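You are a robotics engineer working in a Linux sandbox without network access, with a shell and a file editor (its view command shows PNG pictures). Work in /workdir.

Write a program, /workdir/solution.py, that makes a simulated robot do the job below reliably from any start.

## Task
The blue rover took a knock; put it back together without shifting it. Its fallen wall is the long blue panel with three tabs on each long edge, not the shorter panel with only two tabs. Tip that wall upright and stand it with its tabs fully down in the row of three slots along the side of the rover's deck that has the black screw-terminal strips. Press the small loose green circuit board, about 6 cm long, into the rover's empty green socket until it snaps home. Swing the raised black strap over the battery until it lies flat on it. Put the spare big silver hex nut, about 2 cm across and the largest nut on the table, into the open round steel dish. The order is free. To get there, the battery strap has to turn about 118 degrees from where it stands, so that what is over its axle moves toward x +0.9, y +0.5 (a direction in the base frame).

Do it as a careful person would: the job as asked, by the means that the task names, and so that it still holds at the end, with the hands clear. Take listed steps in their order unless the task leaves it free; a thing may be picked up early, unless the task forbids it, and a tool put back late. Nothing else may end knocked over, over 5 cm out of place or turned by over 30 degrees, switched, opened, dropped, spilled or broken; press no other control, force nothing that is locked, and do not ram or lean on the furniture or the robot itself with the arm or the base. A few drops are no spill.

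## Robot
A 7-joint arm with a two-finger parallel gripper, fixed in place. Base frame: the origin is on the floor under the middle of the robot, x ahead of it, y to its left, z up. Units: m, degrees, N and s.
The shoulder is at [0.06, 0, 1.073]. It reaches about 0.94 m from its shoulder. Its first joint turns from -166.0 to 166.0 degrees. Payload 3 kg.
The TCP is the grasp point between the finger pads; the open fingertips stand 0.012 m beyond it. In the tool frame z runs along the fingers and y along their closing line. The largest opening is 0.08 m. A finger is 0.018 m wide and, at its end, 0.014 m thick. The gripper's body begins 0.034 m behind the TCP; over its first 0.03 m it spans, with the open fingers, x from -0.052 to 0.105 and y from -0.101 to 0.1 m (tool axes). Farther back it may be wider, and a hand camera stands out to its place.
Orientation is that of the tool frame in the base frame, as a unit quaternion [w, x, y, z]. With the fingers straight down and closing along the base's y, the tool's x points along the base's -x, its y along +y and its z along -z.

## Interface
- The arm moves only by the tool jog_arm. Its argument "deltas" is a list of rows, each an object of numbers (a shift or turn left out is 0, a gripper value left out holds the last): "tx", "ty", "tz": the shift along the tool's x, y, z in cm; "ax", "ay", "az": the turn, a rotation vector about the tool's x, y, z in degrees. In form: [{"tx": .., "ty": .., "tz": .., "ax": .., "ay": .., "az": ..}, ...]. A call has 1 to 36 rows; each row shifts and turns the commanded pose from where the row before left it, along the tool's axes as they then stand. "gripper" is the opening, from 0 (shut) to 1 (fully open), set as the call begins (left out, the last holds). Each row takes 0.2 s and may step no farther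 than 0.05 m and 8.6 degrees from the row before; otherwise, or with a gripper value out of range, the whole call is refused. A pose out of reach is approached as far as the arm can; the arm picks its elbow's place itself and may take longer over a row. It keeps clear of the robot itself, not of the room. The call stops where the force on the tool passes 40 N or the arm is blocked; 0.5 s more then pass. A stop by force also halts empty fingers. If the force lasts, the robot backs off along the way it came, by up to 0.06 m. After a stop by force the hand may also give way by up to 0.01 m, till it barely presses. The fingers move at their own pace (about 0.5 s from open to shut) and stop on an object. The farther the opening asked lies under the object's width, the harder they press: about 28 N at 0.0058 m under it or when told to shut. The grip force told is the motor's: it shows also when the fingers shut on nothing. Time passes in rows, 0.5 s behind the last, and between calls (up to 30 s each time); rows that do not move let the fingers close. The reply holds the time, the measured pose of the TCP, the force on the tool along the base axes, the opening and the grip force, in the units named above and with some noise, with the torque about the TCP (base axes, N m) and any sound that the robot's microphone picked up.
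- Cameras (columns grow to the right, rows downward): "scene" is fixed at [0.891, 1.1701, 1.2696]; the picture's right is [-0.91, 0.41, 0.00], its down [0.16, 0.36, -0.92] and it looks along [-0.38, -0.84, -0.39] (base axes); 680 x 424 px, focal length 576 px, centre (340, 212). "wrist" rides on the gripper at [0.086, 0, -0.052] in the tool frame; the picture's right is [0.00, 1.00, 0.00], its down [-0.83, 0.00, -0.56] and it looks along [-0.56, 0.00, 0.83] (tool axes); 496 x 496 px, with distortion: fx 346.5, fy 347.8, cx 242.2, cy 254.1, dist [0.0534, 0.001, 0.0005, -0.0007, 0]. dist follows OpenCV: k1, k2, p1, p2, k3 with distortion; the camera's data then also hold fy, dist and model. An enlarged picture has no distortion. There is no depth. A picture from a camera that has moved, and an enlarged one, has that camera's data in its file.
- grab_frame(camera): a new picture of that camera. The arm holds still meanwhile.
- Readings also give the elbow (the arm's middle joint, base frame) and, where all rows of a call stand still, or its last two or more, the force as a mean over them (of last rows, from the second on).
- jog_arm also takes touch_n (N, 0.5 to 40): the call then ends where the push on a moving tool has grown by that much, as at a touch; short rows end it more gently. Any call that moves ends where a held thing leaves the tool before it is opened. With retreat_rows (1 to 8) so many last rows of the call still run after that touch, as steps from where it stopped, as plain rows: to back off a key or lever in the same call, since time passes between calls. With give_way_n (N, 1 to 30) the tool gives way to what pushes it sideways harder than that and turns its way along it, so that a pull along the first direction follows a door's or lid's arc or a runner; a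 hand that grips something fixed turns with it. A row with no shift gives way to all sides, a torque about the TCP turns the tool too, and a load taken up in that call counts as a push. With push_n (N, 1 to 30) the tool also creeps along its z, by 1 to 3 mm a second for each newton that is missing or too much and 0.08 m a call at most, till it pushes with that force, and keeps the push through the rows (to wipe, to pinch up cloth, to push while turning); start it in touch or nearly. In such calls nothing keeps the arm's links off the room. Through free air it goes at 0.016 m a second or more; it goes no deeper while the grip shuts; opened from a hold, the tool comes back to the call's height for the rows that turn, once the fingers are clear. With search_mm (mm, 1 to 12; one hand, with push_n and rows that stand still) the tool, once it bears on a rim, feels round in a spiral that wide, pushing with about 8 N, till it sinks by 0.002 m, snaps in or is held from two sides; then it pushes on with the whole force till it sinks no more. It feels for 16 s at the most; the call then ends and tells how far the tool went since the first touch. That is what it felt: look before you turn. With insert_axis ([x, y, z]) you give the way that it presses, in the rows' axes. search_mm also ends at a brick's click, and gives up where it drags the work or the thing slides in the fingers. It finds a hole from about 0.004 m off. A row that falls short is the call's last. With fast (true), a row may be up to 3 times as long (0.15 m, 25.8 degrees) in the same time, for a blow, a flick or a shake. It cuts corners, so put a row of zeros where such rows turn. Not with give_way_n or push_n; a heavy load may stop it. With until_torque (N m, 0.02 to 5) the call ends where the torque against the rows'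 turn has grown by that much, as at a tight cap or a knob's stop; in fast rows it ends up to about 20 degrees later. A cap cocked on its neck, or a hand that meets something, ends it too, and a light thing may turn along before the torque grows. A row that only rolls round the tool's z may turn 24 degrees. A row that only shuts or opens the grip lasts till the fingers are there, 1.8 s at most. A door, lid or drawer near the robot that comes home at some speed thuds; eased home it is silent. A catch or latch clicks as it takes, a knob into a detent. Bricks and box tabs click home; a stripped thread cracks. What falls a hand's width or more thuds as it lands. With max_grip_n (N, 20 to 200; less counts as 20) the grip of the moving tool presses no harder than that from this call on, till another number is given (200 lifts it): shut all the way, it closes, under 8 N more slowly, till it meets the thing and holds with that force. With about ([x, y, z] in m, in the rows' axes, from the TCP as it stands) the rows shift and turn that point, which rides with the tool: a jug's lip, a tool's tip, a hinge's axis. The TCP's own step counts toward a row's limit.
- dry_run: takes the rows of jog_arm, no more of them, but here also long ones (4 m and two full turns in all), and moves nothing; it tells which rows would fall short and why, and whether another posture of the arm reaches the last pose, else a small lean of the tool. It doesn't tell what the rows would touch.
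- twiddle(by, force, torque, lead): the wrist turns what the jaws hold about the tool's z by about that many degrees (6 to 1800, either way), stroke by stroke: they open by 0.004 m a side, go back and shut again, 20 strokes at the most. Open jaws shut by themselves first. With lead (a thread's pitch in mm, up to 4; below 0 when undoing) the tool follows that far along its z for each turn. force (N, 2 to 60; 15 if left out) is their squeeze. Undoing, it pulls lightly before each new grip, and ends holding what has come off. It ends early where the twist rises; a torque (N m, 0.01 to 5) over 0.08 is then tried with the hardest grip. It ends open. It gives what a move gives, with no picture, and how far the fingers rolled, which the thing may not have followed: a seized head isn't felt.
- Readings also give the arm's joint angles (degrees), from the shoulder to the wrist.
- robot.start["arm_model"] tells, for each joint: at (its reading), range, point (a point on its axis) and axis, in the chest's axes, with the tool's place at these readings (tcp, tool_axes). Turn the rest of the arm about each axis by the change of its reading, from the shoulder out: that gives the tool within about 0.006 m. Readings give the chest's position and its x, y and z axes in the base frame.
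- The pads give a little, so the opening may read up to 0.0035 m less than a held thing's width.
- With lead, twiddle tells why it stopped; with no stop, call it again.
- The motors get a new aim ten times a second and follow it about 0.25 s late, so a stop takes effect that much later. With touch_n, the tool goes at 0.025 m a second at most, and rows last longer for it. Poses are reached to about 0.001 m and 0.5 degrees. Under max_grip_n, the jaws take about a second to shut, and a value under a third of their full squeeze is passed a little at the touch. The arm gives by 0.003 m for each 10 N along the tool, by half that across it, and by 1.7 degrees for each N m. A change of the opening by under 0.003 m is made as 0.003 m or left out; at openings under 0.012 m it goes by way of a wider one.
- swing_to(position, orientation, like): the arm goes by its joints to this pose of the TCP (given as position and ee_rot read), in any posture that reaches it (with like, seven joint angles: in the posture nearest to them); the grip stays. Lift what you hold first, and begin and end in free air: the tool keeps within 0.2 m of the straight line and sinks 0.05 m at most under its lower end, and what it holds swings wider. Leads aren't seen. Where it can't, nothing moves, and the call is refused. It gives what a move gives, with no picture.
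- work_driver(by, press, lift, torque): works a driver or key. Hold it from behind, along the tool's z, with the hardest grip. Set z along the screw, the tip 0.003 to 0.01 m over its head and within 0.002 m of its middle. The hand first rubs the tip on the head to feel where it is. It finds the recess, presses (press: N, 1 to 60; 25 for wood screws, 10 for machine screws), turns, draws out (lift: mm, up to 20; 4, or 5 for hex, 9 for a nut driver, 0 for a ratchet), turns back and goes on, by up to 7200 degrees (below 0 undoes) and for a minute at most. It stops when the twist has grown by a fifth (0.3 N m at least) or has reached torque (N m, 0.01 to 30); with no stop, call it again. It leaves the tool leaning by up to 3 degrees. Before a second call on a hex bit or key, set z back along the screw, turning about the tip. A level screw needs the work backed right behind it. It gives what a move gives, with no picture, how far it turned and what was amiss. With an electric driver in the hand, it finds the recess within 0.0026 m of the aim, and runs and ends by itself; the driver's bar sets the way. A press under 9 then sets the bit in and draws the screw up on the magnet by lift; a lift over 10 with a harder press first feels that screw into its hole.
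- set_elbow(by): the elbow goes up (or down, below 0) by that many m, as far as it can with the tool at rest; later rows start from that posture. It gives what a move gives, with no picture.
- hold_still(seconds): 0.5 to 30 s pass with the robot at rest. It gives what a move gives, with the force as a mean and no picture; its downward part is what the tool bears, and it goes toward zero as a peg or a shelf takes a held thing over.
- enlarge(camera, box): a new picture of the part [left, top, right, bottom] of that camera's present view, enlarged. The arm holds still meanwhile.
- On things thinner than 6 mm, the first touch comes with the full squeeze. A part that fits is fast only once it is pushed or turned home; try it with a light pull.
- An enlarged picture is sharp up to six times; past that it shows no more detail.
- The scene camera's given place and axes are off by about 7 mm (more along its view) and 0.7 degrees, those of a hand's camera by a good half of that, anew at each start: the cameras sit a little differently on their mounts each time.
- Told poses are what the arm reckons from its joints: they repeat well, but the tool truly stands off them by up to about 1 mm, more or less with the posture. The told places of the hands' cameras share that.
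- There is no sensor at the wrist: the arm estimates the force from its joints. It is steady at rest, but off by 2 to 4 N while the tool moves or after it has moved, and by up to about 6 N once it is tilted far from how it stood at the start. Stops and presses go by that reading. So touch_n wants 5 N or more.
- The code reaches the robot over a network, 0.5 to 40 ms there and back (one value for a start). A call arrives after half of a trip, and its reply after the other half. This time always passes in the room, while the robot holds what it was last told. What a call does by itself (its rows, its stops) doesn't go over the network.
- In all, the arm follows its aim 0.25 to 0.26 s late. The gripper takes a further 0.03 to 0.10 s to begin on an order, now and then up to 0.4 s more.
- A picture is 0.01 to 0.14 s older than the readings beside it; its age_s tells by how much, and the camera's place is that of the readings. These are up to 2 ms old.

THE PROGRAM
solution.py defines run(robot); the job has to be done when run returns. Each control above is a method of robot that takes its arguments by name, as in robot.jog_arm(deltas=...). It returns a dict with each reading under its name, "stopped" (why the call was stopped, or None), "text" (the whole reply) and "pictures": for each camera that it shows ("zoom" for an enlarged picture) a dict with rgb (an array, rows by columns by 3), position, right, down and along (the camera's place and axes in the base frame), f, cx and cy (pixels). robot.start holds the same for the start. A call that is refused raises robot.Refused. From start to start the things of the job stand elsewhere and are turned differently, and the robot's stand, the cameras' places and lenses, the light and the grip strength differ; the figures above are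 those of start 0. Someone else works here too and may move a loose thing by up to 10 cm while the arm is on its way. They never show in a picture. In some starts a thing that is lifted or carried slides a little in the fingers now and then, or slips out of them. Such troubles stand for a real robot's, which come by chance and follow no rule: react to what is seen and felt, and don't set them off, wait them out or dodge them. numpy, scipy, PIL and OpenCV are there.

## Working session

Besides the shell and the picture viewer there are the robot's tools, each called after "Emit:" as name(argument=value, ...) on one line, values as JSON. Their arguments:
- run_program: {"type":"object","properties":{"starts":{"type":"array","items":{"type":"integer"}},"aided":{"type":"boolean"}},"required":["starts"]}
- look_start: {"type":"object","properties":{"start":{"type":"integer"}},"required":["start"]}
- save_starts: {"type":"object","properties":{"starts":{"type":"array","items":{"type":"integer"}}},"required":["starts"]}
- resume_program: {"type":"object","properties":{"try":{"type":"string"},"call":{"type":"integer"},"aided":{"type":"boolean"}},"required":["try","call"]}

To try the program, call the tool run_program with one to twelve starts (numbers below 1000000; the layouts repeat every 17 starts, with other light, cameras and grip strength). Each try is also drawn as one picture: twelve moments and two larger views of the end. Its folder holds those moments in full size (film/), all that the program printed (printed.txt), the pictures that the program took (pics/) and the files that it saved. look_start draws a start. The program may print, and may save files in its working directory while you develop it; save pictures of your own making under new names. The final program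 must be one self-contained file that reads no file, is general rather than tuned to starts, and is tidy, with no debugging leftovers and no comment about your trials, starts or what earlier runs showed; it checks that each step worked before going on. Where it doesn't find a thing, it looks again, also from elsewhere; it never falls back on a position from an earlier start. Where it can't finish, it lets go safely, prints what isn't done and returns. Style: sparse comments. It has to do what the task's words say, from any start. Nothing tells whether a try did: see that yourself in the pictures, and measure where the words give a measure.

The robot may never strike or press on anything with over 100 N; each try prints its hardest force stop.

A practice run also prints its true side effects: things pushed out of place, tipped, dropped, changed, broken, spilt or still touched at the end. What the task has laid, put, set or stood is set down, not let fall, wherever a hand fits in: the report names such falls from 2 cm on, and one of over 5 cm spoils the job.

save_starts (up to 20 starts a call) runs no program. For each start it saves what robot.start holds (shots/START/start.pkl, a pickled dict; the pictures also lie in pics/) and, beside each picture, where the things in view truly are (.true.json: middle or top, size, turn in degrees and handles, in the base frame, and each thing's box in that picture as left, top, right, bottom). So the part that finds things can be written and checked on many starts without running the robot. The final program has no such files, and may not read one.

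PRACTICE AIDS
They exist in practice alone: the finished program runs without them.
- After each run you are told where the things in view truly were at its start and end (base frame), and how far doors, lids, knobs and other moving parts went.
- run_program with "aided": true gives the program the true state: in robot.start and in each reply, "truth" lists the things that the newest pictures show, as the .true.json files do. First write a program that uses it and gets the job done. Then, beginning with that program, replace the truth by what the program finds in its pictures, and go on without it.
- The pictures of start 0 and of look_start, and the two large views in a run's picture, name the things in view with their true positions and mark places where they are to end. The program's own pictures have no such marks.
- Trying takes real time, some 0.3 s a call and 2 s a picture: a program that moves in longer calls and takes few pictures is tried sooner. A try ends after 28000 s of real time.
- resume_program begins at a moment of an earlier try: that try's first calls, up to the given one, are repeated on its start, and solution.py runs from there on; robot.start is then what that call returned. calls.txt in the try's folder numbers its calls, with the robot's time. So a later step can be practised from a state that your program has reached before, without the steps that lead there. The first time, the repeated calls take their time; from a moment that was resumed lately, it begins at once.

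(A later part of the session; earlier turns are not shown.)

Emit:
run_program(starts=[34,35,36,37,38,39,40,41,42,43,44,45])

```text
start 34: the program ran to its end; ended at 324 s after 223 calls; force stops 0; side effects: none; picture: runs/044_start34/film.png
truly, at the start (base frame, m): slotted wall panel middle [0.269, 0.518, 0.746], turned -60.0 degrees; far deck slots top [0.508, 0.282, 0.812], turned 120.0 degrees; rover chassis middle [0.574, 0.429, 0.805], turned 120.0 degrees; battery strap middle [0.61, 0.269, 0.88], turned to 120.0 degrees (shut -3.0, open 170.0); nut middle [0.403, 0.615, 0.744], turned 135.0 degrees; steel parts dish middle [0.322, 0.7, 0.752], turned -138.0 degrees; motor nut middle [0.587, 0.214, 0.827], turned 120.0 degrees; motor nut middle [0.611, 0.226, 0.827], turned 120.0 degrees; motor nut middle [0.573, 0.241, 0.827], turned 120.0 degrees; motor nut middle [0.595, 0.254, 0.827], turned 120.0 degrees; balance wire middle [0.693, 0.156, 0.798]; drive wheel middle [0.555, 0.212, 0.778], turned to 0.0 degrees (shut 0.0, open 360.0); balance wire middle [0.696, 0.157, 0.799]; balance wire middle [0.698, 0.158, 0.798]; balance wire middle [0.701, 0.16, 0.798]; balance board middle [0.661, 0.032, 0.744], turned 135.0 degrees
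truly, at the end (base frame, m): slotted wall panel middle [0.511, 0.277, 0.849], turned 120.0 degrees; far deck slots top [0.508, 0.282, 0.812], turned 120.0 degrees; rover chassis middle [0.574, 0.429, 0.805], turned 120.0 degrees; battery strap middle [0.651, 0.293, 0.852], turned to -0.4 degrees (shut -3.0, open 170.0); nut middle [0.323, 0.702, 0.751], turned 135.0 degrees; steel parts dish middle [0.322, 0.7, 0.752], turned -138.0 degrees; rover battery middle [0.636, 0.307, 0.839], turned 120.0 degrees; reverse switch middle [0.588, 0.39, 0.837], slid to 0.0 (shut 0.0, open 0.003); controller module middle [0.64, 0.411, 0.849], turned 121.0 degrees; test button middle [0.577, 0.404, 0.835], slid to -0.0 (shut 0.0, open 0.001); motor nut middle [0.595, 0.254, 0.827], turned 120.0 degrees; caster nut middle [0.553, 0.397, 0.827], turned 120.0 degrees; motor nut middle [0.573, 0.241, 0.827], turned 120.0 degrees; caster nut middle [0.601, 0.425, 0.827], turned 120.0 degrees; motor nut middle [0.611, 0.226, 0.827], turned 120.0 degrees; motor nut middle [0.587, 0.214, 0.827], turned 120.0 degrees
truly, parts that move: battery strap turns from -3 (shut) to 170 (open) degrees: 120 at the start, -0.4 to 120 on the way, -0.4 at the end; drive wheel turns from 0 (shut) to 360 (open) degrees: 0 at the start, 0 to 0 on the way, 0 at the end; test button slides from 0 (shut) to 1 (open) mm: -0 at the start, -0 to -0 on the way, -0 at the end; work lamp switch slides from 0 (shut) to 8 (open) mm: 8 at the start, 8 to 8 on the way, 8 at the end; brass wool slides from 0 (shut) to 11 (open) mm: -0 at the start, -0 to -0 on the way, -0 at the end; reverse switch slides from 0 (shut) to 3 (open) mm: 0 at the start, 0 to 0 on the way, 0 at the end; light switch slides from 0 (shut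) to 3 (open) mm: 0 at the start, 0 to 0 on the way, 0 at the end; drive wheel turns from 0 (shut) to 360 (open) degrees: 0 at the start, 0 to 0 on the way, 0 at the end

start 35: the program ran to its end; ended at 329 s after 232 calls; force stops 0; side effects: none; picture: runs/044_start35/film.png
truly, at the start (base frame, m): slotted wall panel middle [0.269, 0.518, 0.746], turned -60.0 degrees; far deck slots top [0.508, 0.282, 0.812], turned 120.0 degrees; rover chassis middle [0.574, 0.429, 0.805], turned 120.0 degrees; battery strap middle [0.61, 0.269, 0.88], turned to 120.0 degrees (shut -3.0, open 170.0); nut middle [0.403, 0.615, 0.744], turned 135.0 degrees; steel parts dish middle [0.332, 0.709, 0.752], turned 137.0 degrees; motor nut middle [0.573, 0.241, 0.827], turned 120.0 degrees; motor nut middle [0.587, 0.214, 0.827], turned 120.0 degrees; motor nut middle [0.595, 0.254, 0.827], turned 120.0 degrees; motor nut middle [0.611, 0.226, 0.827], turned 120.0 degrees; drive wheel middle [0.555, 0.212, 0.778], turned to 0.0 degrees (shut 0.0, open 360.0); rover battery middle [0.636, 0.307, 0.839], turned 120.0 degrees; timber stand middle [0.63, 0.321, 0.776], turned 120.0 degrees; balance wire middle [0.693, 0.156, 0.798]; balance wire middle [0.696, 0.157, 0.799]; balance wire middle [0.698, 0.158, 0.798]
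truly, at the end (base frame, m): slotted wall panel middle [0.512, 0.277, 0.849], turned 120.0 degrees; far deck slots top [0.508, 0.282, 0.812], turned 120.0 degrees; rover chassis middle [0.575, 0.429, 0.805], turned 120.0 degrees; battery strap middle [0.651, 0.293, 0.852], turned to -0.4 degrees (shut -3.0, open 170.0); nut middle [0.332, 0.71, 0.751], turned 135.0 degrees; steel parts dish middle [0.33, 0.71, 0.752], turned 138.0 degrees; rover battery middle [0.636, 0.307, 0.839], turned 120.0 degrees; light switch middle [0.585, 0.388, 0.837], slid to 0.0 (shut 0.0, open 0.003); reverse switch middle [0.588, 0.39, 0.837], slid to 0.0 (shut 0.0, open 0.003); motor nut middle [0.595, 0.254, 0.827], turned 120.0 degrees; test button middle [0.577, 0.404, 0.835], slid to -0.0 (shut 0.0, open 0.001); controller module middle [0.641, 0.412, 0.849], turned 120.0 degrees; motor nut middle [0.573, 0.241, 0.827], turned 120.0 degrees; caster nut middle [0.553, 0.397, 0.827], turned 120.0 degrees; motor nut middle [0.611, 0.226, 0.827], turned 120.0 degrees; motor nut middle [0.587, 0.214, 0.827], turned 120.0 degrees
truly, parts that move: battery strap turns from -3 (shut) to 170 (open) degrees: 120 at the start, -0.4 to 120 on the way, -0.4 at the end; drive wheel turns from 0 (shut) to 360 (open) degrees: 0 at the start, 0 to 0 on the way, 0 at the end; test button slides from 0 (shut) to 1 (open) mm: -0 at the start, -0 to -0 on the way, -0 at the end; brass wool slides from 0 (shut) to 11 (open) mm: -0 at the start, -0 to -0 on the way, -0 at the end; work lamp switch slides from 0 (shut) to 8 (open) mm: 8 at the start, 8 to 8 on the way, 8 at the end; reverse switch slides from 0 (shut) to 3 (open) mm: 0 at the start, 0 to 0 on the way, 0 at the end; light switch slides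 from 0 (shut) to 3 (open) mm: -0 at the start, -0 to -0 on the way, 0 at the end; glue gun trigger slides from 0 (shut) to 8 (open) mm: -0 at the start, -0 to -0 on the way, -0 at the end

start 36: the program ran to its end; ended at 318 s after 241 calls; force stops 0; side effects: none; picture: runs/044_start36/film.png
truly, at the start (base frame, m): slotted wall panel middle [0.198, 0.518, 0.746], turned -60.0 degrees; far deck slots top [0.438, 0.282, 0.812], turned 120.0 degrees; rover chassis middle [0.504, 0.429, 0.805], turned 120.0 degrees; battery strap middle [0.54, 0.269, 0.88], turned to 120.0 degrees (shut -3.0, open 170.0); nut middle [0.332, 0.615, 0.744], turned 135.0 degrees; steel parts dish middle [0.283, 0.72, 0.752], turned -36.0 degrees; work lamp switch middle [0.042, 0.585, 0.774], slid to 0.008 (shut 0.0, open 0.008); work lamp plug middle [-0.073, 0.712, 0.782], turned 135.0 degrees; work lamp cord middle [0.006, 0.701, 0.754]; alcohol pad tin middle [0.113, 0.721, 0.749], turned 135.0 degrees
truly, at the end (base frame, m): slotted wall panel middle [0.44, 0.277, 0.849], turned 120.0 degrees; far deck slots top [0.438, 0.282, 0.812], turned 120.0 degrees; rover chassis middle [0.504, 0.429, 0.805], turned 120.0 degrees; battery strap middle [0.58, 0.293, 0.852], turned to -0.4 degrees (shut -3.0, open 170.0); nut middle [0.282, 0.718, 0.751], turned 135.0 degrees; steel parts dish middle [0.283, 0.72, 0.752], turned -36.0 degrees; rover battery middle [0.565, 0.307, 0.839], turned 120.0 degrees; reverse switch middle [0.517, 0.39, 0.837], slid to 0.0 (shut 0.0, open 0.003); controller module middle [0.57, 0.411, 0.849], turned 120.0 degrees; test button middle [0.506, 0.404, 0.835], slid to -0.0 (shut 0.0, open 0.001); motor nut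 middle [0.524, 0.254, 0.827], turned 120.0 degrees; motor nut middle [0.503, 0.241, 0.827], turned 120.0 degrees; caster nut middle [0.482, 0.397, 0.827], turned 120.0 degrees; motor nut middle [0.54, 0.226, 0.827], turned 120.0 degrees; caster nut middle [0.531, 0.425, 0.827], turned 120.0 degrees; motor nut middle [0.516, 0.214, 0.827], turned 120.0 degrees
truly, parts that move: battery strap turns from -3 (shut) to 170 (open) degrees: 120 at the start, -0.4 to 120 on the way, -0.4 at the end; work lamp switch slides from 0 (shut) to 8 (open) mm: 8 at the start, 8 to 8 on the way, 8 at the end; drive wheel turns from 0 (shut) to 360 (open) degrees: 0 at the start, 0 to 0 on the way, 0 at the end; test button slides from 0 (shut) to 1 (open) mm: -0 at the start, -0 to -0 on the way, -0 at the end; brass wool slides from 0 (shut) to 11 (open) mm: -0 at the start, -0 to -0 on the way, -0 at the end; reverse switch slides from 0 (shut) to 3 (open) mm: 0 at the start, 0 to 0 on the way, 0 at the end; light switch slides from 0 (shut) to 3 (open) mm: 0 at the start, 0 to 0 on the way, 0 at the end; glue gun trigger slides from 0 (shut) to 8 (open) mm: -0 at the start, -0 to -0 on the way, -0 at the end

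start 37: the program ran to its end; ended at 320 s after 224 calls; force stops 0; side effects: none; picture: runs/044_start37/film.png
truly, at the start (base frame, m): slotted wall panel middle [0.269, 0.447, 0.746], turned -60.0 degrees; far deck slots top [0.508, 0.211, 0.812], turned 120.0 degrees; rover chassis middle [0.574, 0.358, 0.805], turned 120.0 degrees; battery strap middle [0.61, 0.198, 0.88], turned to 120.0 degrees (shut -3.0, open 170.0); nut middle [0.403, 0.544, 0.744], turned 135.0 degrees; steel parts dish middle [0.359, 0.651, 0.752], turned -41.0 degrees; motor nut middle [0.573, 0.17, 0.827], turned 120.0 degrees; motor nut middle [0.595, 0.183, 0.827], turned 120.0 degrees; rover battery middle [0.636, 0.236, 0.839], turned 120.0 degrees; motor nut middle [0.587, 0.143, 0.827], turned 120.0 degrees; motor nut middle [0.611, 0.155, 0.827], turned 120.0 degrees; drive wheel middle [0.555, 0.142, 0.778], turned to 0.0 degrees (shut 0.0, open 360.0); controller module middle [0.446, 0.474, 0.742], turned 135.0 degrees; timber stand middle [0.63, 0.251, 0.776], turned 120.0 degrees; motor nut middle [0.708, 0.245, 0.827], turned 120.0 degrees; motor nut middle [0.724, 0.218, 0.827], turned 120.0 degrees
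truly, at the end (base frame, m): slotted wall panel middle [0.512, 0.205, 0.849], turned 120.0 degrees; far deck slots top [0.508, 0.211, 0.812], turned 120.0 degrees; rover chassis middle [0.574, 0.358, 0.805], turned 120.0 degrees; battery strap middle [0.651, 0.222, 0.852], turned to -0.4 degrees (shut -3.0, open 170.0); nut middle [0.359, 0.649, 0.751], turned 135.0 degrees; steel parts dish middle [0.359, 0.651, 0.752], turned -41.0 degrees; rover battery middle [0.636, 0.236, 0.839], turned 120.0 degrees; reverse switch middle [0.588, 0.319, 0.837], slid to 0.0 (shut 0.0, open 0.003); controller module middle [0.64, 0.341, 0.849], turned 120.0 degrees; test button middle [0.577, 0.333, 0.835], slid to -0.0 (shut 0.0, open 0.001); motor nut middle [0.595, 0.183, 0.827], turned 120.0 degrees; caster nut middle [0.553, 0.326, 0.827], turned 120.0 degrees; motor nut middle [0.573, 0.17, 0.827], turned 120.0 degrees; motor nut middle [0.611, 0.155, 0.827], turned 120.0 degrees; caster nut middle [0.601, 0.354, 0.827], turned 120.0 degrees; motor nut middle [0.587, 0.143, 0.827], turned 120.0 degrees
truly, parts that move: battery strap turns from -3 (shut) to 170 (open) degrees: 120 at the start, -0.4 to 120 on the way, -0.4 at the end; drive wheel turns from 0 (shut) to 360 (open) degrees: 0 at the start, 0 to 0 on the way, 0 at the end; test button slides from 0 (shut) to 1 (open) mm: -0 at the start, -0 to -0 on the way, -0 at the end; brass wool slides from 0 (shut) to 11 (open) mm: -0 at the start, -0 to -0 on the way, -0 at the end; work lamp switch slides from 0 (shut) to 8 (open) mm: 8 at the start, 8 to 8 on the way, 8 at the end; reverse switch slides from 0 (shut) to 3 (open) mm: 0 at the start, 0 to 0 on the way, 0 at the end; light switch slides from 0 (shut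) to 3 (open) mm: 0 at the start, 0 to 0 on the way, 0 at the end; glue gun trigger slides from 0 (shut) to 8 (open) mm: -0 at the start, -0 to -0 on the way, -0 at the end

start 38: the program ran to its end; ended at 334 s after 233 calls; force stops 0; side effects: none; picture: runs/044_start38/film.png
truly, at the start (base frame, m): slotted wall panel middle [0.269, 0.447, 0.746], turned -60.0 degrees; far deck slots top [0.508, 0.211, 0.812], turned 120.0 degrees; rover chassis middle [0.574, 0.358, 0.805], turned 120.0 degrees; battery strap middle [0.61, 0.198, 0.88], turned to 120.0 degrees (shut -3.0, open 170.0); nut middle [0.403, 0.544, 0.744], turned 135.0 degrees; steel parts dish middle [0.324, 0.622, 0.752], turned 137.0 degrees; work lamp switch middle [0.113, 0.515, 0.774], slid to 0.008 (shut 0.0, open 0.008); controller module middle [0.446, 0.474, 0.742], turned 135.0 degrees; alcohol pad tin middle [0.184, 0.651, 0.749], turned 135.0 degrees; work lamp cord middle [0.077, 0.63, 0.754]
truly, at the end (base frame, m): slotted wall panel middle [0.512, 0.205, 0.849], turned 120.0 degrees; far deck slots top [0.508, 0.211, 0.812], turned 120.0 degrees; rover chassis middle [0.574, 0.358, 0.805], turned 120.0 degrees; battery strap middle [0.651, 0.222, 0.852], turned to -0.4 degrees (shut -3.0, open 170.0); nut middle [0.324, 0.623, 0.751], turned 135.0 degrees; steel parts dish middle [0.324, 0.622, 0.752], turned 137.0 degrees; rover battery middle [0.636, 0.236, 0.839], turned 120.0 degrees; light switch middle [0.585, 0.317, 0.837], slid to 0.0 (shut 0.0, open 0.003); motor nut middle [0.595, 0.183, 0.827], turned 120.0 degrees; controller module middle [0.64, 0.341, 0.849], turned 120.0 degrees; test button middle [0.577, 0.333, 0.835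], slid to -0.0 (shut 0.0, open 0.001); motor nut middle [0.573, 0.17, 0.827], turned 120.0 degrees; caster nut middle [0.553, 0.326, 0.827], turned 120.0 degrees; motor nut middle [0.61, 0.155, 0.827], turned 120.0 degrees; motor nut middle [0.587, 0.143, 0.827], turned 120.0 degrees; caster nut middle [0.601, 0.354, 0.827], turned 120.0 degrees
truly, parts that move: battery strap turns from -3 (shut) to 170 (open) degrees: 120 at the start, -0.4 to 120 on the way, -0.4 at the end; work lamp switch slides from 0 (shut) to 8 (open) mm: 8 at the start, 8 to 8 on the way, 8 at the end; drive wheel turns from 0 (shut) to 360 (open) degrees: 0 at the start, 0 to 0 on the way, 0 at the end; tape lock slides from 0 (shut) to 6 (open) mm: 0 at the start, 0 to 0 on the way, 0 at the end; start button slides from 0 (shut) to 2 (open) mm: -0 at the start, -0 to -0 on the way, -0 at the end; test button slides from 0 (shut) to 1 (open) mm: -0 at the start, -0 to -0 on the way, -0 at the end; brass wool slides from 0 (shut) to 11 (open) mm: -0 at the start, -0 to -0 on the way, -0 at the end; glue gun trigger slides from 0 (shut) to 8 (open) mm: -0 at the start, -0 to -0 on the way, -0 at the end

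start 39: the program ran to its end; ended at 350 s after 246 calls; force stops 0; side effects: none; picture: runs/044_start39/film.png
truly, at the start (base frame, m): slotted wall panel middle [0.234, 0.482, 0.746], turned -60.0 degrees; far deck slots top [0.473, 0.246, 0.812], turned 120.0 degrees; rover chassis middle [0.539, 0.393, 0.805], turned 120.0 degrees; battery strap middle [0.575, 0.234, 0.88], turned to 120.0 degrees (shut -3.0, open 170.0); nut middle [0.368, 0.58, 0.744], turned 135.0 degrees; steel parts dish middle [0.32, 0.685, 0.752], turned 142.0 degrees; work lamp switch middle [0.078, 0.55, 0.774], slid to 0.008 (shut 0.0, open 0.008); work lamp plug middle [-0.037, 0.677, 0.782], turned 135.0 degrees; work lamp cord middle [0.041, 0.665, 0.754]; alcohol pad tin middle [0.148, 0.686, 0.749], turned 135.0 degrees
truly, at the end (base frame, m): slotted wall panel middle [0.477, 0.241, 0.849], turned 120.0 degrees; far deck slots top [0.473, 0.246, 0.812], turned 120.0 degrees; rover chassis middle [0.539, 0.394, 0.805], turned 120.0 degrees; battery strap middle [0.616, 0.257, 0.852], turned to -0.4 degrees (shut -3.0, open 170.0); nut middle [0.322, 0.685, 0.751], turned 139.0 degrees; steel parts dish middle [0.322, 0.685, 0.752], turned 142.0 degrees; rover battery middle [0.6, 0.271, 0.839], turned 120.0 degrees; light switch middle [0.55, 0.353, 0.837], slid to 0.0 (shut 0.0, open 0.003); controller module middle [0.605, 0.376, 0.849], turned 120.0 degrees; test button middle [0.542, 0.369, 0.835], slid to -0.0 (shut 0.0, open 0.001); motor nut middle [0.559, 0.219, 0.827], turned 120.0 degrees; caster nut middle [0.518, 0.361, 0.827], turned 120.0 degrees; motor nut middle [0.538, 0.205, 0.827], turned 120.0 degrees; caster nut middle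 [0.566, 0.389, 0.827], turned 120.0 degrees; motor nut middle [0.575, 0.19, 0.827], turned 120.0 degrees; motor nut middle [0.552, 0.179, 0.827], turned 120.0 degrees
truly, parts that move: battery strap turns from -3 (shut) to 170 (open) degrees: 120 at the start, -0.4 to 120 on the way, -0.4 at the end; work lamp switch slides from 0 (shut) to 8 (open) mm: 8 at the start, 8 to 8 on the way, 8 at the end; drive wheel turns from 0 (shut) to 360 (open) degrees: 0 at the start, 0 to 0 on the way, 0 at the end; drive wheel turns from 0 (shut) to 360 (open) degrees: 0 at the start, 0 to 0 on the way, 0 at the end; test button slides from 0 (shut) to 1 (open) mm: -0 at the start, -0 to -0 on the way, -0 at the end; drive wheel turns from 0 (shut) to 360 (open) degrees: 0 at the start, 0 to 0 on the way, 0 at the end; brass wool slides from 0 (shut) to 11 (open) mm: -0 at the start, -0 to -0 on the way, -0 at the end; glue gun switch slides from 0 (shut) to 8 (open) mm: 0 at the start, 0 to 0 on the way, 0 at the end
T: the nut has left its place [ 77. 341. -26.]

start 40: the program ran to its end; ended at 378 s after 275 calls; force stops 0; side effects: none; picture: runs/044_start40/film.png
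truly, at the start (base frame, m): slotted wall panel middle [0.269, 0.447, 0.746], turned -60.0 degrees; far deck slots top [0.508, 0.211, 0.812], turned 120.0 degrees; rover chassis middle [0.574, 0.358, 0.805], turned 120.0 degrees; battery strap middle [0.61, 0.198, 0.88], turned to 120.0 degrees (shut -3.0, open 170.0); nut middle [0.403, 0.544, 0.744], turned 135.0 degrees; steel parts dish middle [0.34, 0.633, 0.752], turned 50.0 degrees; motor nut middle [0.587, 0.143, 0.827], turned 120.0 degrees; motor nut middle [0.573, 0.17, 0.827], turned 120.0 degrees; motor nut middle [0.611, 0.155, 0.827], turned 120.0 degrees; motor nut middle [0.595, 0.183, 0.827], turned 120.0 degrees; drive wheel middle [0.555, 0.142, 0.778], turned to 0.0 degrees (shut 0.0, open 360.0); rover battery middle [0.636, 0.236, 0.839], turned 120.0 degrees; balance wire middle [0.693, 0.085, 0.798]; balance wire middle [0.696, 0.086, 0.799]; balance wire middle [0.698, 0.088, 0.798]; balance wire middle [0.701, 0.089, 0.798]
truly, at the end (base frame, m): slotted wall panel middle [0.512, 0.205, 0.849], turned 120.0 degrees; far deck slots top [0.508, 0.211, 0.812], turned 120.0 degrees; rover chassis middle [0.574, 0.358, 0.805], turned 120.0 degrees; battery strap middle [0.651, 0.222, 0.852], turned to -0.4 degrees (shut -3.0, open 170.0); nut middle [0.34, 0.632, 0.751], turned 135.0 degrees; steel parts dish middle [0.34, 0.633, 0.752], turned 50.0 degrees; rover battery middle [0.636, 0.236, 0.839], turned 120.0 degrees; light switch middle [0.585, 0.317, 0.837], slid to 0.0 (shut 0.0, open 0.003); reverse switch middle [0.588, 0.319, 0.837], slid to 0.0 (shut 0.0, open 0.003); controller module middle [0.64, 0.341, 0.849], turned 120.0 degrees; test button middle [0.577, 0.333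, 0.835], slid to -0.0 (shut 0.0, open 0.001); motor nut middle [0.595, 0.183, 0.827], turned 120.0 degrees; caster nut middle [0.553, 0.326, 0.827], turned 120.0 degrees; motor nut middle [0.573, 0.17, 0.827], turned 120.0 degrees; motor nut middle [0.611, 0.155, 0.827], turned 120.0 degrees; caster nut middle [0.601, 0.354, 0.827], turned 120.0 degrees
truly, parts that move: battery strap turns from -3 (shut) to 170 (open) degrees: 120 at the start, -0.4 to 120 on the way, -0.4 at the end; drive wheel turns from 0 (shut) to 360 (open) degrees: 0 at the start, 0 to 0 on the way, 0 at the end; test button slides from 0 (shut) to 1 (open) mm: -0 at the start, -0 to -0 on the way, -0 at the end; work lamp switch slides from 0 (shut) to 8 (open) mm: 8 at the start, 8 to 8 on the way, 8 at the end; glue gun switch slides from 0 (shut) to 8 (open) mm: 0 at the start, 0 to 0 on the way, 0 at the end; brass wool slides from 0 (shut) to 11 (open) mm: -0 at the start, -0 to -0 on the way, -0 at the end; reverse switch slides from 0 (shut) to 3 (open) mm: 0 at the start, 0 to 0 on the way, 0 at the end; light switch slides from 0 (shut) to 3 (open) mm: 0 at the start, 0 to 0 on the way, 0 at the end
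T: a move ended early (stopped in row 9: the held thing left the tool; th [ 78. 259.  49.]

start 41: the program ran to its end; ended at 422 s after 271 calls; force stops 0; side effects: none; picture: runs/044_start41/film.png
truly, at the start (base frame, m): slotted wall panel middle [0.198, 0.447, 0.746], turned -60.0 degrees; far deck slots top [0.438, 0.211, 0.812], turned 120.0 degrees; rover chassis middle [0.504, 0.358, 0.805], turned 120.0 degrees; battery strap middle [0.54, 0.198, 0.88], turned to 120.0 degrees (shut -3.0, open 170.0); nut middle [0.332, 0.544, 0.744], turned 135.0 degrees; steel parts dish middle [0.238, 0.606, 0.752], turned -43.0 degrees; caster nut middle [0.482, 0.326, 0.827], turned 120.0 degrees; rover battery middle [0.565, 0.236, 0.839], turned 120.0 degrees; motor nut middle [0.524, 0.183, 0.827], turned 120.0 degrees; motor nut middle [0.503, 0.17, 0.827], turned 120.0 degrees; motor nut middle [0.54, 0.155, 0.827], turned 120.0 degrees; motor nut middle [0.517, 0.143, 0.827], turned 120.0 degrees; timber stand middle [0.559, 0.251, 0.776], turned 120.0 degrees; motor nut middle [0.637, 0.245, 0.827], turned 120.0 degrees; motor nut middle [0.661, 0.258, 0.827], turned 120.0 degrees; motor nut middle [0.653, 0.218, 0.827], turned 120.0 degrees
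truly, at the end (base frame, m): slotted wall panel middle [0.44, 0.206, 0.849], turned 120.0 degrees; far deck slots top [0.437, 0.211, 0.812], turned 120.0 degrees; rover chassis middle [0.504, 0.358, 0.805], turned 120.0 degrees; battery strap middle [0.58, 0.222, 0.852], turned to -0.4 degrees (shut -3.0, open 170.0); nut middle [0.235, 0.607, 0.751], turned 133.0 degrees; steel parts dish middle [0.238, 0.606, 0.752], turned -43.0 degrees; rover battery middle [0.565, 0.236, 0.839], turned 120.0 degrees; reverse switch middle [0.517, 0.319, 0.837], slid to 0.0 (shut 0.0, open 0.003); controller module middle [0.57, 0.341, 0.849], turned 120.0 degrees; test button middle [0.506, 0.333, 0.835], slid to -0.0 (shut 0.0, open 0.001); motor nut middle [0.524, 0.183, 0.827], turned 120.0 degrees; caster nut middle [0.482, 0.326, 0.827], turned 120.0 degrees; motor nut middle [0.503, 0.17, 0.827], turned 120.0 degrees; motor nut middle [0.54, 0.155, 0.827], turned 120.0 degrees; caster nut middle [0.531, 0.354, 0.827], turned 120.0 degrees; motor nut middle [0.516, 0.144, 0.827], turned 120.0 degrees
truly, parts that move: battery strap turns from -3 (shut) to 170 (open) degrees: 120 at the start, -0.4 to 120 on the way, -0.4 at the end; test button slides from 0 (shut) to 1 (open) mm: -0 at the start, -0 to -0 on the way, -0 at the end; drive wheel turns from 0 (shut) to 360 (open) degrees: 0 at the start, 0 to 0 on the way, 0 at the end; brass wool slides from 0 (shut) to 11 (open) mm: -0 at the start, -0 to -0 on the way, -0 at the end; work lamp switch slides from 0 (shut) to 8 (open) mm: 8 at the start, 8 to 8 on the way, 8 at the end; reverse switch slides from 0 (shut) to 3 (open) mm: 0 at the start, 0 to 0 on the way, 0 at the end; light switch slides from 0 (shut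) to 3 (open) mm: 0 at the start, 0 to 0 on the way, 0 at the end; glue gun trigger slides from 0 (shut) to 8 (open) mm: -0 at the start, -0 to -0 on the way, -0 at the end
T: the wall has left its place [-158.  331.  -28.]
T: a move ended early (stopped in row 6: the held thing left the tool; th [-111.  331.  -33.]

start 42: the program ran to its end; ended at 306 s after 218 calls; force stops 0; side effects: none; picture: runs/044_start42/film.png
truly, at the start (base frame, m): slotted wall panel middle [0.198, 0.447, 0.746], turned -60.0 degrees; far deck slots top [0.438, 0.211, 0.812], turned 120.0 degrees; rover chassis middle [0.504, 0.358, 0.805], turned 120.0 degrees; battery strap middle [0.54, 0.198, 0.88], turned to 120.0 degrees (shut -3.0, open 170.0); nut middle [0.332, 0.544, 0.744], turned 135.0 degrees; steel parts dish middle [0.279, 0.637, 0.752], turned -135.0 degrees; caster nut middle [0.482, 0.326, 0.827], turned 120.0 degrees; rover battery middle [0.565, 0.236, 0.839], turned 120.0 degrees; motor nut middle [0.524, 0.183, 0.827], turned 120.0 degrees; motor nut middle [0.503, 0.17, 0.827], turned 120.0 degrees; motor nut middle [0.517, 0.143, 0.827], turned 120.0 degrees; motor nut middle [0.54, 0.155, 0.827], turned 120.0 degrees; timber stand middle [0.559, 0.251, 0.776], turned 120.0 degrees; motor nut middle [0.637, 0.245, 0.827], turned 120.0 degrees; motor nut middle [0.661, 0.258, 0.827], turned 120.0 degrees; motor nut middle [0.653, 0.218, 0.827], turned 120.0 degrees
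truly, at the end (base frame, m): slotted wall panel middle [0.441, 0.206, 0.849], turned 120.0 degrees; far deck slots top [0.438, 0.211, 0.812], turned 120.0 degrees; rover chassis middle [0.504, 0.358, 0.805], turned 120.0 degrees; battery strap middle [0.58, 0.222, 0.852], turned to -0.4 degrees (shut -3.0, open 170.0); nut middle [0.279, 0.636, 0.751], turned 135.0 degrees; steel parts dish middle [0.279, 0.637, 0.752], turned -135.0 degrees; rover battery middle [0.565, 0.236, 0.839], turned 120.0 degrees; reverse switch middle [0.517, 0.319, 0.837], slid to 0.0 (shut 0.0, open 0.003); controller module middle [0.57, 0.341, 0.849], turned 120.0 degrees; motor nut middle [0.524, 0.183, 0.827], turned 120.0 degrees; test button middle [0.506, 0.333, 0.835], slid to -0.0 (shut 0.0, open 0.001); motor nut middle [0.503, 0.17, 0.827], turned 120.0 degrees; caster nut middle [0.482, 0.326, 0.827], turned 120.0 degrees; motor nut middle [0.54, 0.155, 0.827], turned 120.0 degrees; motor nut middle [0.517, 0.143, 0.827], turned 120.0 degrees; caster nut middle [0.531, 0.354, 0.827], turned 120.0 degrees
truly, parts that move: battery strap turns from -3 (shut) to 170 (open) degrees: 120 at the start, -0.4 to 120 on the way, -0.4 at the end; test button slides from 0 (shut) to 1 (open) mm: -0 at the start, -0 to -0 on the way, -0 at the end; drive wheel turns from 0 (shut) to 360 (open) degrees: 0 at the start, 0 to 0 on the way, 0 at the end; work lamp switch slides from 0 (shut) to 8 (open) mm: 8 at the start, 8 to 8 on the way, 8 at the end; brass wool slides from 0 (shut) to 11 (open) mm: -0 at the start, -0 to -0 on the way, -0 at the end; reverse switch slides from 0 (shut) to 3 (open) mm: 0 at the start, 0 to 0 on the way, 0 at the end; light switch slides from 0 (shut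) to 3 (open) mm: 0 at the start, 0 to 0 on the way, 0 at the end; glue gun switch slides from 0 (shut) to 8 (open) mm: 0 at the start, 0 to 0 on the way, 0 at the end

start 43: the program ran to its end; ended at 384 s after 266 calls; force stops 0; side effects: none; picture: runs/044_start43/film.png
truly, at the start (base frame, m): slotted wall panel middle [0.234, 0.482, 0.746], turned -60.0 degrees; far deck slots top [0.473, 0.246, 0.812], turned 120.0 degrees; rover chassis middle [0.539, 0.393, 0.805], turned 120.0 degrees; battery strap middle [0.575, 0.234, 0.88], turned to 120.0 degrees (shut -3.0, open 170.0); nut middle [0.368, 0.58, 0.744], turned 135.0 degrees; steel parts dish middle [0.317, 0.68, 0.752], turned -137.0 degrees; work lamp switch middle [0.078, 0.55, 0.774], slid to 0.008 (shut 0.0, open 0.008)
truly, at the end (base frame, m): slotted wall panel middle [0.476, 0.241, 0.849], turned 120.0 degrees; far deck slots top [0.473, 0.246, 0.812], turned 120.0 degrees; rover chassis middle [0.539, 0.394, 0.805], turned 120.0 degrees; battery strap middle [0.616, 0.257, 0.852], turned to -0.4 degrees (shut -3.0, open 170.0); nut middle [0.317, 0.68, 0.751], turned 135.0 degrees; steel parts dish middle [0.317, 0.68, 0.752], turned -137.0 degrees; rover battery middle [0.6, 0.271, 0.839], turned 120.0 degrees; reverse switch middle [0.553, 0.354, 0.837], slid to 0.0 (shut 0.0, open 0.003); controller module middle [0.605, 0.376, 0.849], turned 120.0 degrees; test button middle [0.542, 0.369, 0.835], slid to -0.0 (shut 0.0, open 0.001); motor nut middle [0.559, 0.219, 0.827], turned 120.0 degrees; caster nut middle [0.518, 0.361, 0.827], turned 120.0 degrees; motor nut middle [0.538, 0.205, 0.827], turned 120.0 degrees; motor nut middle [0.575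, 0.19, 0.827], turned 120.0 degrees; caster nut middle [0.566, 0.389, 0.827], turned 120.0 degrees; motor nut middle [0.552, 0.179, 0.827], turned 120.0 degrees
truly, parts that move: battery strap turns from -3 (shut) to 170 (open) degrees: 120 at the start, -0.4 to 120 on the way, -0.4 at the end; work lamp switch slides from 0 (shut) to 8 (open) mm: 8 at the start, 8 to 8 on the way, 8 at the end; drive wheel turns from 0 (shut) to 360 (open) degrees: 0 at the start, 0 to 0 on the way, 0 at the end; drive wheel turns from 0 (shut) to 360 (open) degrees: 0 at the start, 0 to 0 on the way, 0 at the end; drive wheel turns from 0 (shut) to 360 (open) degrees: 0 at the start, 0 to 0 on the way, 0 at the end; test button slides from 0 (shut) to 1 (open) mm: -0 at the start, -0 to -0 on the way, -0 at the end; brass wool slides from 0 (shut) to 11 (open) mm: -0 at the start, -0 to -0 on the way, -0 at the end; reverse switch slides from 0 (shut) to 3 (open) mm: 0 at the start, 0 to 0 on the way, 0 at the end
T: the wall has left its place [-160.  330.  -29.]

start 44: the program ran to its end; ended at 385 s after 261 calls; force stops 0; side effects: none; picture: runs/044_start44/film.png
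truly, at the start (base frame, m): slotted wall panel middle [0.234, 0.482, 0.746], turned -60.0 degrees; far deck slots top [0.473, 0.246, 0.812], turned 120.0 degrees; rover chassis middle [0.539, 0.393, 0.805], turned 120.0 degrees; battery strap middle [0.575, 0.234, 0.88], turned to 120.0 degrees (shut -3.0, open 170.0); nut middle [0.368, 0.58, 0.744], turned 135.0 degrees; steel parts dish middle [0.302, 0.681, 0.752], turned 46.0 degrees; motor nut middle [0.552, 0.179, 0.827], turned 120.0 degrees; motor nut middle [0.538, 0.205, 0.827], turned 120.0 degrees; motor nut middle [0.559, 0.219, 0.827], turned 120.0 degrees; motor nut middle [0.575, 0.19, 0.827], turned 120.0 degrees; drive wheel middle [0.52, 0.177, 0.778], turned to 0.0 degrees (shut 0.0, open 360.0); rover battery middle [0.6, 0.271, 0.839], turned 120.0 degrees; balance wire middle [0.657, 0.121, 0.798]; balance wire middle [0.66, 0.121, 0.799]; balance wire middle [0.663, 0.123, 0.798]; balance wire middle [0.665, 0.124, 0.798]
truly, at the end (base frame, m): slotted wall panel middle [0.476, 0.241, 0.849], turned 121.0 degrees; far deck slots top [0.473, 0.246, 0.812], turned 120.0 degrees; rover chassis middle [0.539, 0.394, 0.805], turned 120.0 degrees; battery strap middle [0.616, 0.257, 0.852], turned to -0.4 degrees (shut -3.0, open 170.0); nut middle [0.301, 0.681, 0.751], turned 135.0 degrees; steel parts dish middle [0.302, 0.681, 0.752], turned 46.0 degrees; rover battery middle [0.6, 0.271, 0.839], turned 120.0 degrees; light switch middle [0.55, 0.353, 0.837], slid to 0.0 (shut 0.0, open 0.003); reverse switch middle [0.553, 0.354, 0.837], slid to 0.0 (shut 0.0, open 0.003); controller module middle [0.605, 0.376, 0.849], turned 120.0 degrees; test button middle [0.542, 0.369, 0.835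], slid to -0.0 (shut 0.0, open 0.001); motor nut middle [0.559, 0.219, 0.827], turned 120.0 degrees; caster nut middle [0.518, 0.361, 0.827], turned 120.0 degrees; motor nut middle [0.538, 0.205, 0.827], turned 120.0 degrees; motor nut middle [0.575, 0.19, 0.827], turned 120.0 degrees; caster nut middle [0.566, 0.389, 0.827], turned 120.0 degrees
truly, parts that move: battery strap turns from -3 (shut) to 170 (open) degrees: 120 at the start, -0.4 to 120 on the way, -0.4 at the end; drive wheel turns from 0 (shut) to 360 (open) degrees: 0 at the start, 0 to 0 on the way, 0 at the end; test button slides from 0 (shut) to 1 (open) mm: -0 at the start, -0 to -0 on the way, -0 at the end; brass wool slides from 0 (shut) to 11 (open) mm: -0 at the start, -0 to -0 on the way, -0 at the end; work lamp switch slides from 0 (shut) to 8 (open) mm: 8 at the start, 8 to 8 on the way, 8 at the end; reverse switch slides from 0 (shut) to 3 (open) mm: 0 at the start, 0 to 0 on the way, 0 at the end; light switch slides from 0 (shut) to 3 (open) mm: 0 at the start, 0 to 0 on the way, 0 at the end; glue gun trigger slides from 0 (shut) to 8 (open) mm: -0 at the start, -0 to -0 on the way, -0 at the end
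T: the wall has left its place [-157.  331.  -27.]

start 45: the program ran to its end; ended at 409 s after 286 calls; force stops 0; side effects: none; picture: runs/044_start45/film.png
truly, at the start (base frame, m): slotted wall panel middle [0.198, 0.447, 0.746], turned -60.0 degrees; far deck slots top [0.438, 0.211, 0.812], turned 120.0 degrees; rover chassis middle [0.504, 0.358, 0.805], turned 120.0 degrees; battery strap middle [0.54, 0.198, 0.88], turned to 120.0 degrees (shut -3.0, open 170.0); nut middle [0.332, 0.544, 0.744], turned 135.0 degrees; steel parts dish middle [0.279, 0.64, 0.752], turned 49.0 degrees; controller module middle [0.375, 0.474, 0.742], turned 135.0 degrees; alcohol pad tin middle [0.113, 0.651, 0.749], turned 135.0 degrees; nail brush middle [0.226, 0.735, 0.757], turned -155.0 degrees; wire offcut middle [0.308, 0.716, 0.741], turned -116.0 degrees; work lamp cord middle [0.006, 0.63, 0.754]; brass wool middle [0.099, 0.735, 0.76], slid to -0.0 (shut 0.0, open 0.011); brass wool pot middle [0.099, 0.735, 0.752], turned 135.0 degrees
truly, at the end (base frame, m): slotted wall panel middle [0.441, 0.205, 0.849], turned 120.0 degrees; far deck slots top [0.438, 0.211, 0.812], turned 120.0 degrees; rover chassis middle [0.504, 0.358, 0.805], turned 120.0 degrees; battery strap middle [0.58, 0.222, 0.852], turned to -0.4 degrees (shut -3.0, open 170.0); nut middle [0.278, 0.64, 0.751], turned 136.0 degrees; steel parts dish middle [0.279, 0.64, 0.752], turned 49.0 degrees; rover battery middle [0.565, 0.236, 0.839], turned 120.0 degrees; light switch middle [0.514, 0.317, 0.837], slid to 0.0 (shut 0.0, open 0.003); reverse switch middle [0.517, 0.319, 0.837], slid to 0.0 (shut 0.0, open 0.003); test button middle [0.506, 0.333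, 0.835], slid to -0.0 (shut 0.0, open 0.001); controller module middle [0.57, 0.341, 0.849], turned 121.0 degrees; motor nut middle [0.524, 0.183, 0.827], turned 120.0 degrees; caster nut middle [0.482, 0.326, 0.827], turned 120.0 degrees; motor nut middle [0.503, 0.17, 0.827], turned 120.0 degrees; motor nut middle [0.54, 0.155, 0.827], turned 120.0 degrees; caster nut middle [0.531, 0.354, 0.827], turned 120.0 degrees
truly, parts that move: battery strap turns from -3 (shut) to 170 (open) degrees: 120 at the start, -0.4 to 120 on the way, -0.4 at the end; brass wool slides from 0 (shut) to 11 (open) mm: -0 at the start, -0 to -0 on the way, -0 at the end; drive wheel turns from 0 (shut) to 360 (open) degrees: 0 at the start, 0 to 0 on the way, 0 at the end; drive wheel turns from 0 (shut) to 360 (open) degrees: 0 at the start, 0 to 0 on the way, 0 at the end; test button slides from 0 (shut) to 1 (open) mm: -0 at the start, -0 to -0 on the way, -0 at the end; drive wheel turns from 0 (shut) to 360 (open) degrees: 0 at the start, 0 to 0 on the way, 0 at the end; work lamp switch slides from 0 (shut) to 8 (open) mm: 8 at the start, 8 to 8 on the way, 8 at the end; reverse switch slides from 0 (shut) to 3 (open) mm: 0 at the start, 0 to 0 on the way, 0 at the end
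T: a move ended early (stopped in row 13: the held thing left the tool; t [-65. 332.  -5.]
T: a move ended early (stopped in row 7: the held thing left the tool; th [-85. 326. -44.]
```

```bash
cd /workdir && cat mk.sh && wc -l src/*.py && cat src/a_geom.py src/b_models.py
```

```text
#!/bin/sh
cd /workdir; cat src/*.py > final.py; cat final.py hooks.py > solution.py; python3 -m pyflakes final.py 2>/dev/null; python3 -c "import final"
   97 src/a_geom.py
  113 src/b_models.py
  316 src/c_vision.py
  176 src/d_arm.py
  594 src/e_job.py
 1296 total
"""Mends the rover: shuts its strap, stows the spare nut, seats the board and stands the wall.

Lengths are in mm and angles in degrees; only the robot's own calls use other units.
"""
from collections import namedtuple
from contextlib import suppress
from itertools import islice

import cv2
import numpy as np
from scipy.ndimage import gaussian_filter1d, map_coordinates
from scipy.optimize import least_squares
from scipy.spatial.transform import Rotation


class Trouble(Exception):
    """A step did not go as it should."""


# ---------------------------------------------------------------- geometry

UP = np.array([0.0, 0.0, 1.0])


class Pose:
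    def __init__(self, position=(0, 0, 0), axes=np.eye(3)):
        self.p, self.R = np.array(position, float), np.array(axes, float)

    def __call__(self, points):
        return np.asarray(points, float) @ self.R.T + self.p

    def __matmul__(self, other):
        return Pose(self(other.p), self.R @ other.R)

    def __add__(self, shift):
        return Pose(self.p + shift, self.R)

    def inverse(self):
        return Pose(-self.p @ self.R, self.R.T)

    def nudged(self, x=0, y=0, z=0, rx=0, ry=0, rz=0):
        """Shifted along and turned about its own axes."""
        return self @ Pose((x, y, z), Rotation.from_rotvec([rx, ry, rz], degrees=True).as_matrix())

    @property
    def yaw(self):
        return bearing(self.R[:, 0])

    @property
    def tilt(self):
        return np.degrees(np.arccos(min(1, abs(self.R[2, 2]))))

    @property
    def twist(self):
        return Rotation.from_matrix(self.R).as_rotvec(degrees=True)


def pointing(position, along, across):
    """Its y lies across, and its z as near to along as that allows."""
    x = np.cross(across, along)
    x /= np.linalg.norm(x)
    return Pose(position, np.c_[x, across, np.cross(x, across)])


def level(position, yaw):
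    return Pose(position).nudged(rz=yaw)


def bearing(vector):
    return np.degrees(np.arctan2(vector[1], vector[0]))


def wrap(angle):
    return (angle + 180) % 360 - 180


def apart(a, b):
    return np.linalg.norm(np.subtract(a, b)[..., :2], axis=-1)


def cross2(a, b):
    return a[..., 0] * b[..., 1] - a[..., 1] * b[..., 0]


def box(x0, x1, y0, y1):
    return np.array([(x0, y0), (x1, y0), (x1, y1), (x0, y1)], float)


def polygon(radius, sides):
    angles = 2 * np.pi * (np.arange(sides) + 0.5) / sides
    return radius * np.c_[np.cos(angles), np.sin(angles)]


def lattice(*ticks):
    return np.stack(np.meshgrid(*ticks), -1).reshape(-1, len(ticks))


# ---------------------------------------------------------------- shapes of the parts

# An edge is a row of (point, direction, kind); what its kind names lies to the left of its direction.
BLUE, GREEN, LIGHT, DARK, LINE, ANY = range(6)


def segment(start, end, kind, step):
    start, end = np.array(start, float), np.array(end, float)
    length = np.linalg.norm(end - start)
    count = max(1, round(length / step))
    points = start + np.outer((np.arange(count) + 0.5) / count, end - start)
    return np.c_[points, np.tile((end - start) / length, (count, 1)), np.full(count, kind)]


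def outline(corners, height, kind, step):
    ring = np.c_[corners, np.full(len(corners), height)]
    return np.vstack([segment(a, b, kind, step) for a, b in zip(ring, np.roll(ring, -1, 0))])


class Prism:
    """A flat part: its outline runs anticlockwise in xy, and z goes from -half to half."""

    def __init__(self, corners, half, kind, step, face=np.zeros((0, 7))):
        self.corners, self.half, self.face = np.array(corners, float), half, face
        self.points = np.vstack([np.c_[self.corners, np.full(len(corners), z)] for z in (-half, half)])
        self.edges = np.vstack([outline(self.corners, z, kind, step) for z in (-half, half)]
                               + [segment((*c, -half), (*c, half), kind, step) for c in self.corners])

    def blocks(self, eye, through):
        rays = through - eye
        slab = np.sort((np.array([-self.half, self.half]) - eye[2]) / (rays[:, 2:] + 1e-9)).clip(0)
        sides, offsets = np.roll(self.corners, -1, 0) - self.corners, self.corners - eye[:2]
        det = cross2(rays[:, None], sides) + 1e-9
        depth, along = cross2(offsets, sides) / det, cross2(offsets, rays[:, None]) / det
        crossed = (along >= 0) & (along < 1) & (depth > slab[:, :1])
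        return (crossed.sum(1) % 2 == 1) | (crossed & (depth < slab[:, 1:])).any(1)

    def __call__(self, eye):
        """The silhouette from the eye, with the marks on the upper face if that shows."""
        edges = self.edges.copy()
        side = np.cross(edges[:, 3:6], edges[:, :3] - eye)
        side *= 0.05 / (np.linalg.norm(side, axis=1, keepdims=True) + 1e-9)
        left, right = self.blocks(eye, edges[:, :3] + side), self.blocks(eye, edges[:, :3] - side)
        edges[right, 3:6] *= -1
        return np.vstack([edges[left != right], self.face[:len(self.face) * int(eye[2] > self.half)]])


# Rover axes: origin on the deck in the middle slot, x into the deck, y along the row of slots.
BENCH_HEIGHT, DECK_HEIGHT, SHEET = 740.0, 85.0, 12.7
DECK_MIDDLE, DECK_SIZE = np.array([128.5, -8.5, 0.0]), (283, 291)
DECK_CORNERS = lattice((-16, 273), (-157, 140), (-15, 0))
SLOTS = np.vstack([segment(start, end, BLUE, 1)
                   for y0, y1 in ((-87.8, -52.6), (-19.8, 19.5), (53.1, 86.4))
                   for start, end in (((5, y0, 0), (-6, y0, 0)), ((-6.8, y0, 0), (-6.8, y1, 0)),
                                      ((-6, y1, 0), (5, y1, 0)))])
DECK_MARKS = np.vstack([
    outline([(8, -127.6), (242.5, -128.3), (243.2, 109.8), (7.2, 111.7)], 0, LINE, 4),
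    outline(box(102.15, 143.2, -51.3, 28.1), 27.4, LIGHT, 2),
    segment((165.9, 10, 22.7), (165.9, 70, 22.7), LIGHT, 1.5),
    segment((192.2, 70, 22.7), (192.2, 10, 22.7), LIGHT, 1.5),
])
SEAT = Pose((179.1, 45.4, 23.7)).nudged(rz=-90)
STRAP_AXLE = np.array([97.0, -63.0, 28.0])


def rover_edges(eye):
    slots = SLOTS.copy()
    wall_shows = (np.cross(slots[:, 3:6], UP) * (eye - slots[:, :3])).sum(1) > 0
    slots[wall_shows, 6] = LIGHT
    return np.vstack([slots, DECK_MARKS])


# Wall axes: x along it, y from the tabs that go into the slots toward its top.
WALL = Prism([
    (-125, -23.3), (-92.5, -23.3), (-92.5, -36.2), (-60.5, -36.2), (-60.5, -23.3), (-25.7, -23.3),
    (-25.7, -36.2), (12, -36.2), (12, -23.3), (46.3, -23.3), (46.3, -36.2), (80, -36.2), (80, -23.3),
    (121.5, -23.3), (121.5, -9.7), (119, -9.7), (119, 14), (130.2, 14), (130.2, 25), (92.8, 25),
    (92.8, 36.5), (62.5, 36.5), (62.5, 25), (24.8, 25), (24.8, 36.5), (-11.8, 36.5), (-11.8, 25),
    (-50.3, 25), (-50.3, 36.5), (-80.3, 36.5), (-80.3, 25), (-117.7, 25), (-117.7, 13.5), (-131, 13.5),
    (-131, -9.5), (-125, -9.5)], SHEET / 2, BLUE, 2)
WALL_FOOT, MIDDLE_TABS = 36.2, ((6.5, 26.5, 36.6), (-6.9, -24.8, 37.7))
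WALL_HOME = Pose((-0.1, -6.8, 23.3), [(0, 0, -1), (-1, 0, 0), (0, 1, 0)])


def wall_top_edges(eye):
    edges = WALL(eye)
    return edges[edges[:, 1] > 20]


# Board axes: x toward its USB socket. The marks are its chip, its shield and that socket.
BOARD = Prism(box(-26.3, 26.3, -10.3, 10.3), 0.8, GREEN, 0.5, np.vstack([
    segment((-18.8, 4.5, 1.5), (-12.9, 4.5, 1.5), GREEN, 0.5),
    segment((-12.9, -4.5, 1.5), (-18.8, -4.5, 1.5), GREEN, 0.5),
    outline(box(-9.4, 0.4, -4.7, 4.5)[::-1], 3.1, GREEN, 1),
    segment((20.9, 3.8, 3.4), (25.5, 3.8, 3.4), GREEN, 0.5),
    segment((25.5, -4.3, 3.4), (20.9, -4.3, 3.4), GREEN, 0.5),
    segment((20.9, -4, 3.4), (20.9, 1, 3.4), GREEN, 0.5),
]))

BOARD_WIDTH, SHIELD, SHIELD_WIDTH = 20.6, np.array([-4.5, 0.0, 0.8]), 9.4

NUT_FLATS, NUT_HEIGHT, NUT_BORE = 16.9, 8.0, 4.3
NUT = Prism(polygon(NUT_FLATS / 3 ** 0.5, 6), NUT_HEIGHT / 2 - 0.7, ANY, 1,
            outline(polygon(NUT_BORE, 20), NUT_HEIGHT / 2, ANY, 1))

DISH_RADIUS, DISH_HEIGHT, DISH_FLOOR = 44.5, 23.0, 7.0
DISH_RINGS = np.vstack([outline(polygon(DISH_RADIUS, 90), DISH_HEIGHT, ANY, 3), outline(polygon(30.5, 30), DISH_FLOOR, ANY, 6)])


def dish_edges(eye):
    return DISH_RINGS
```

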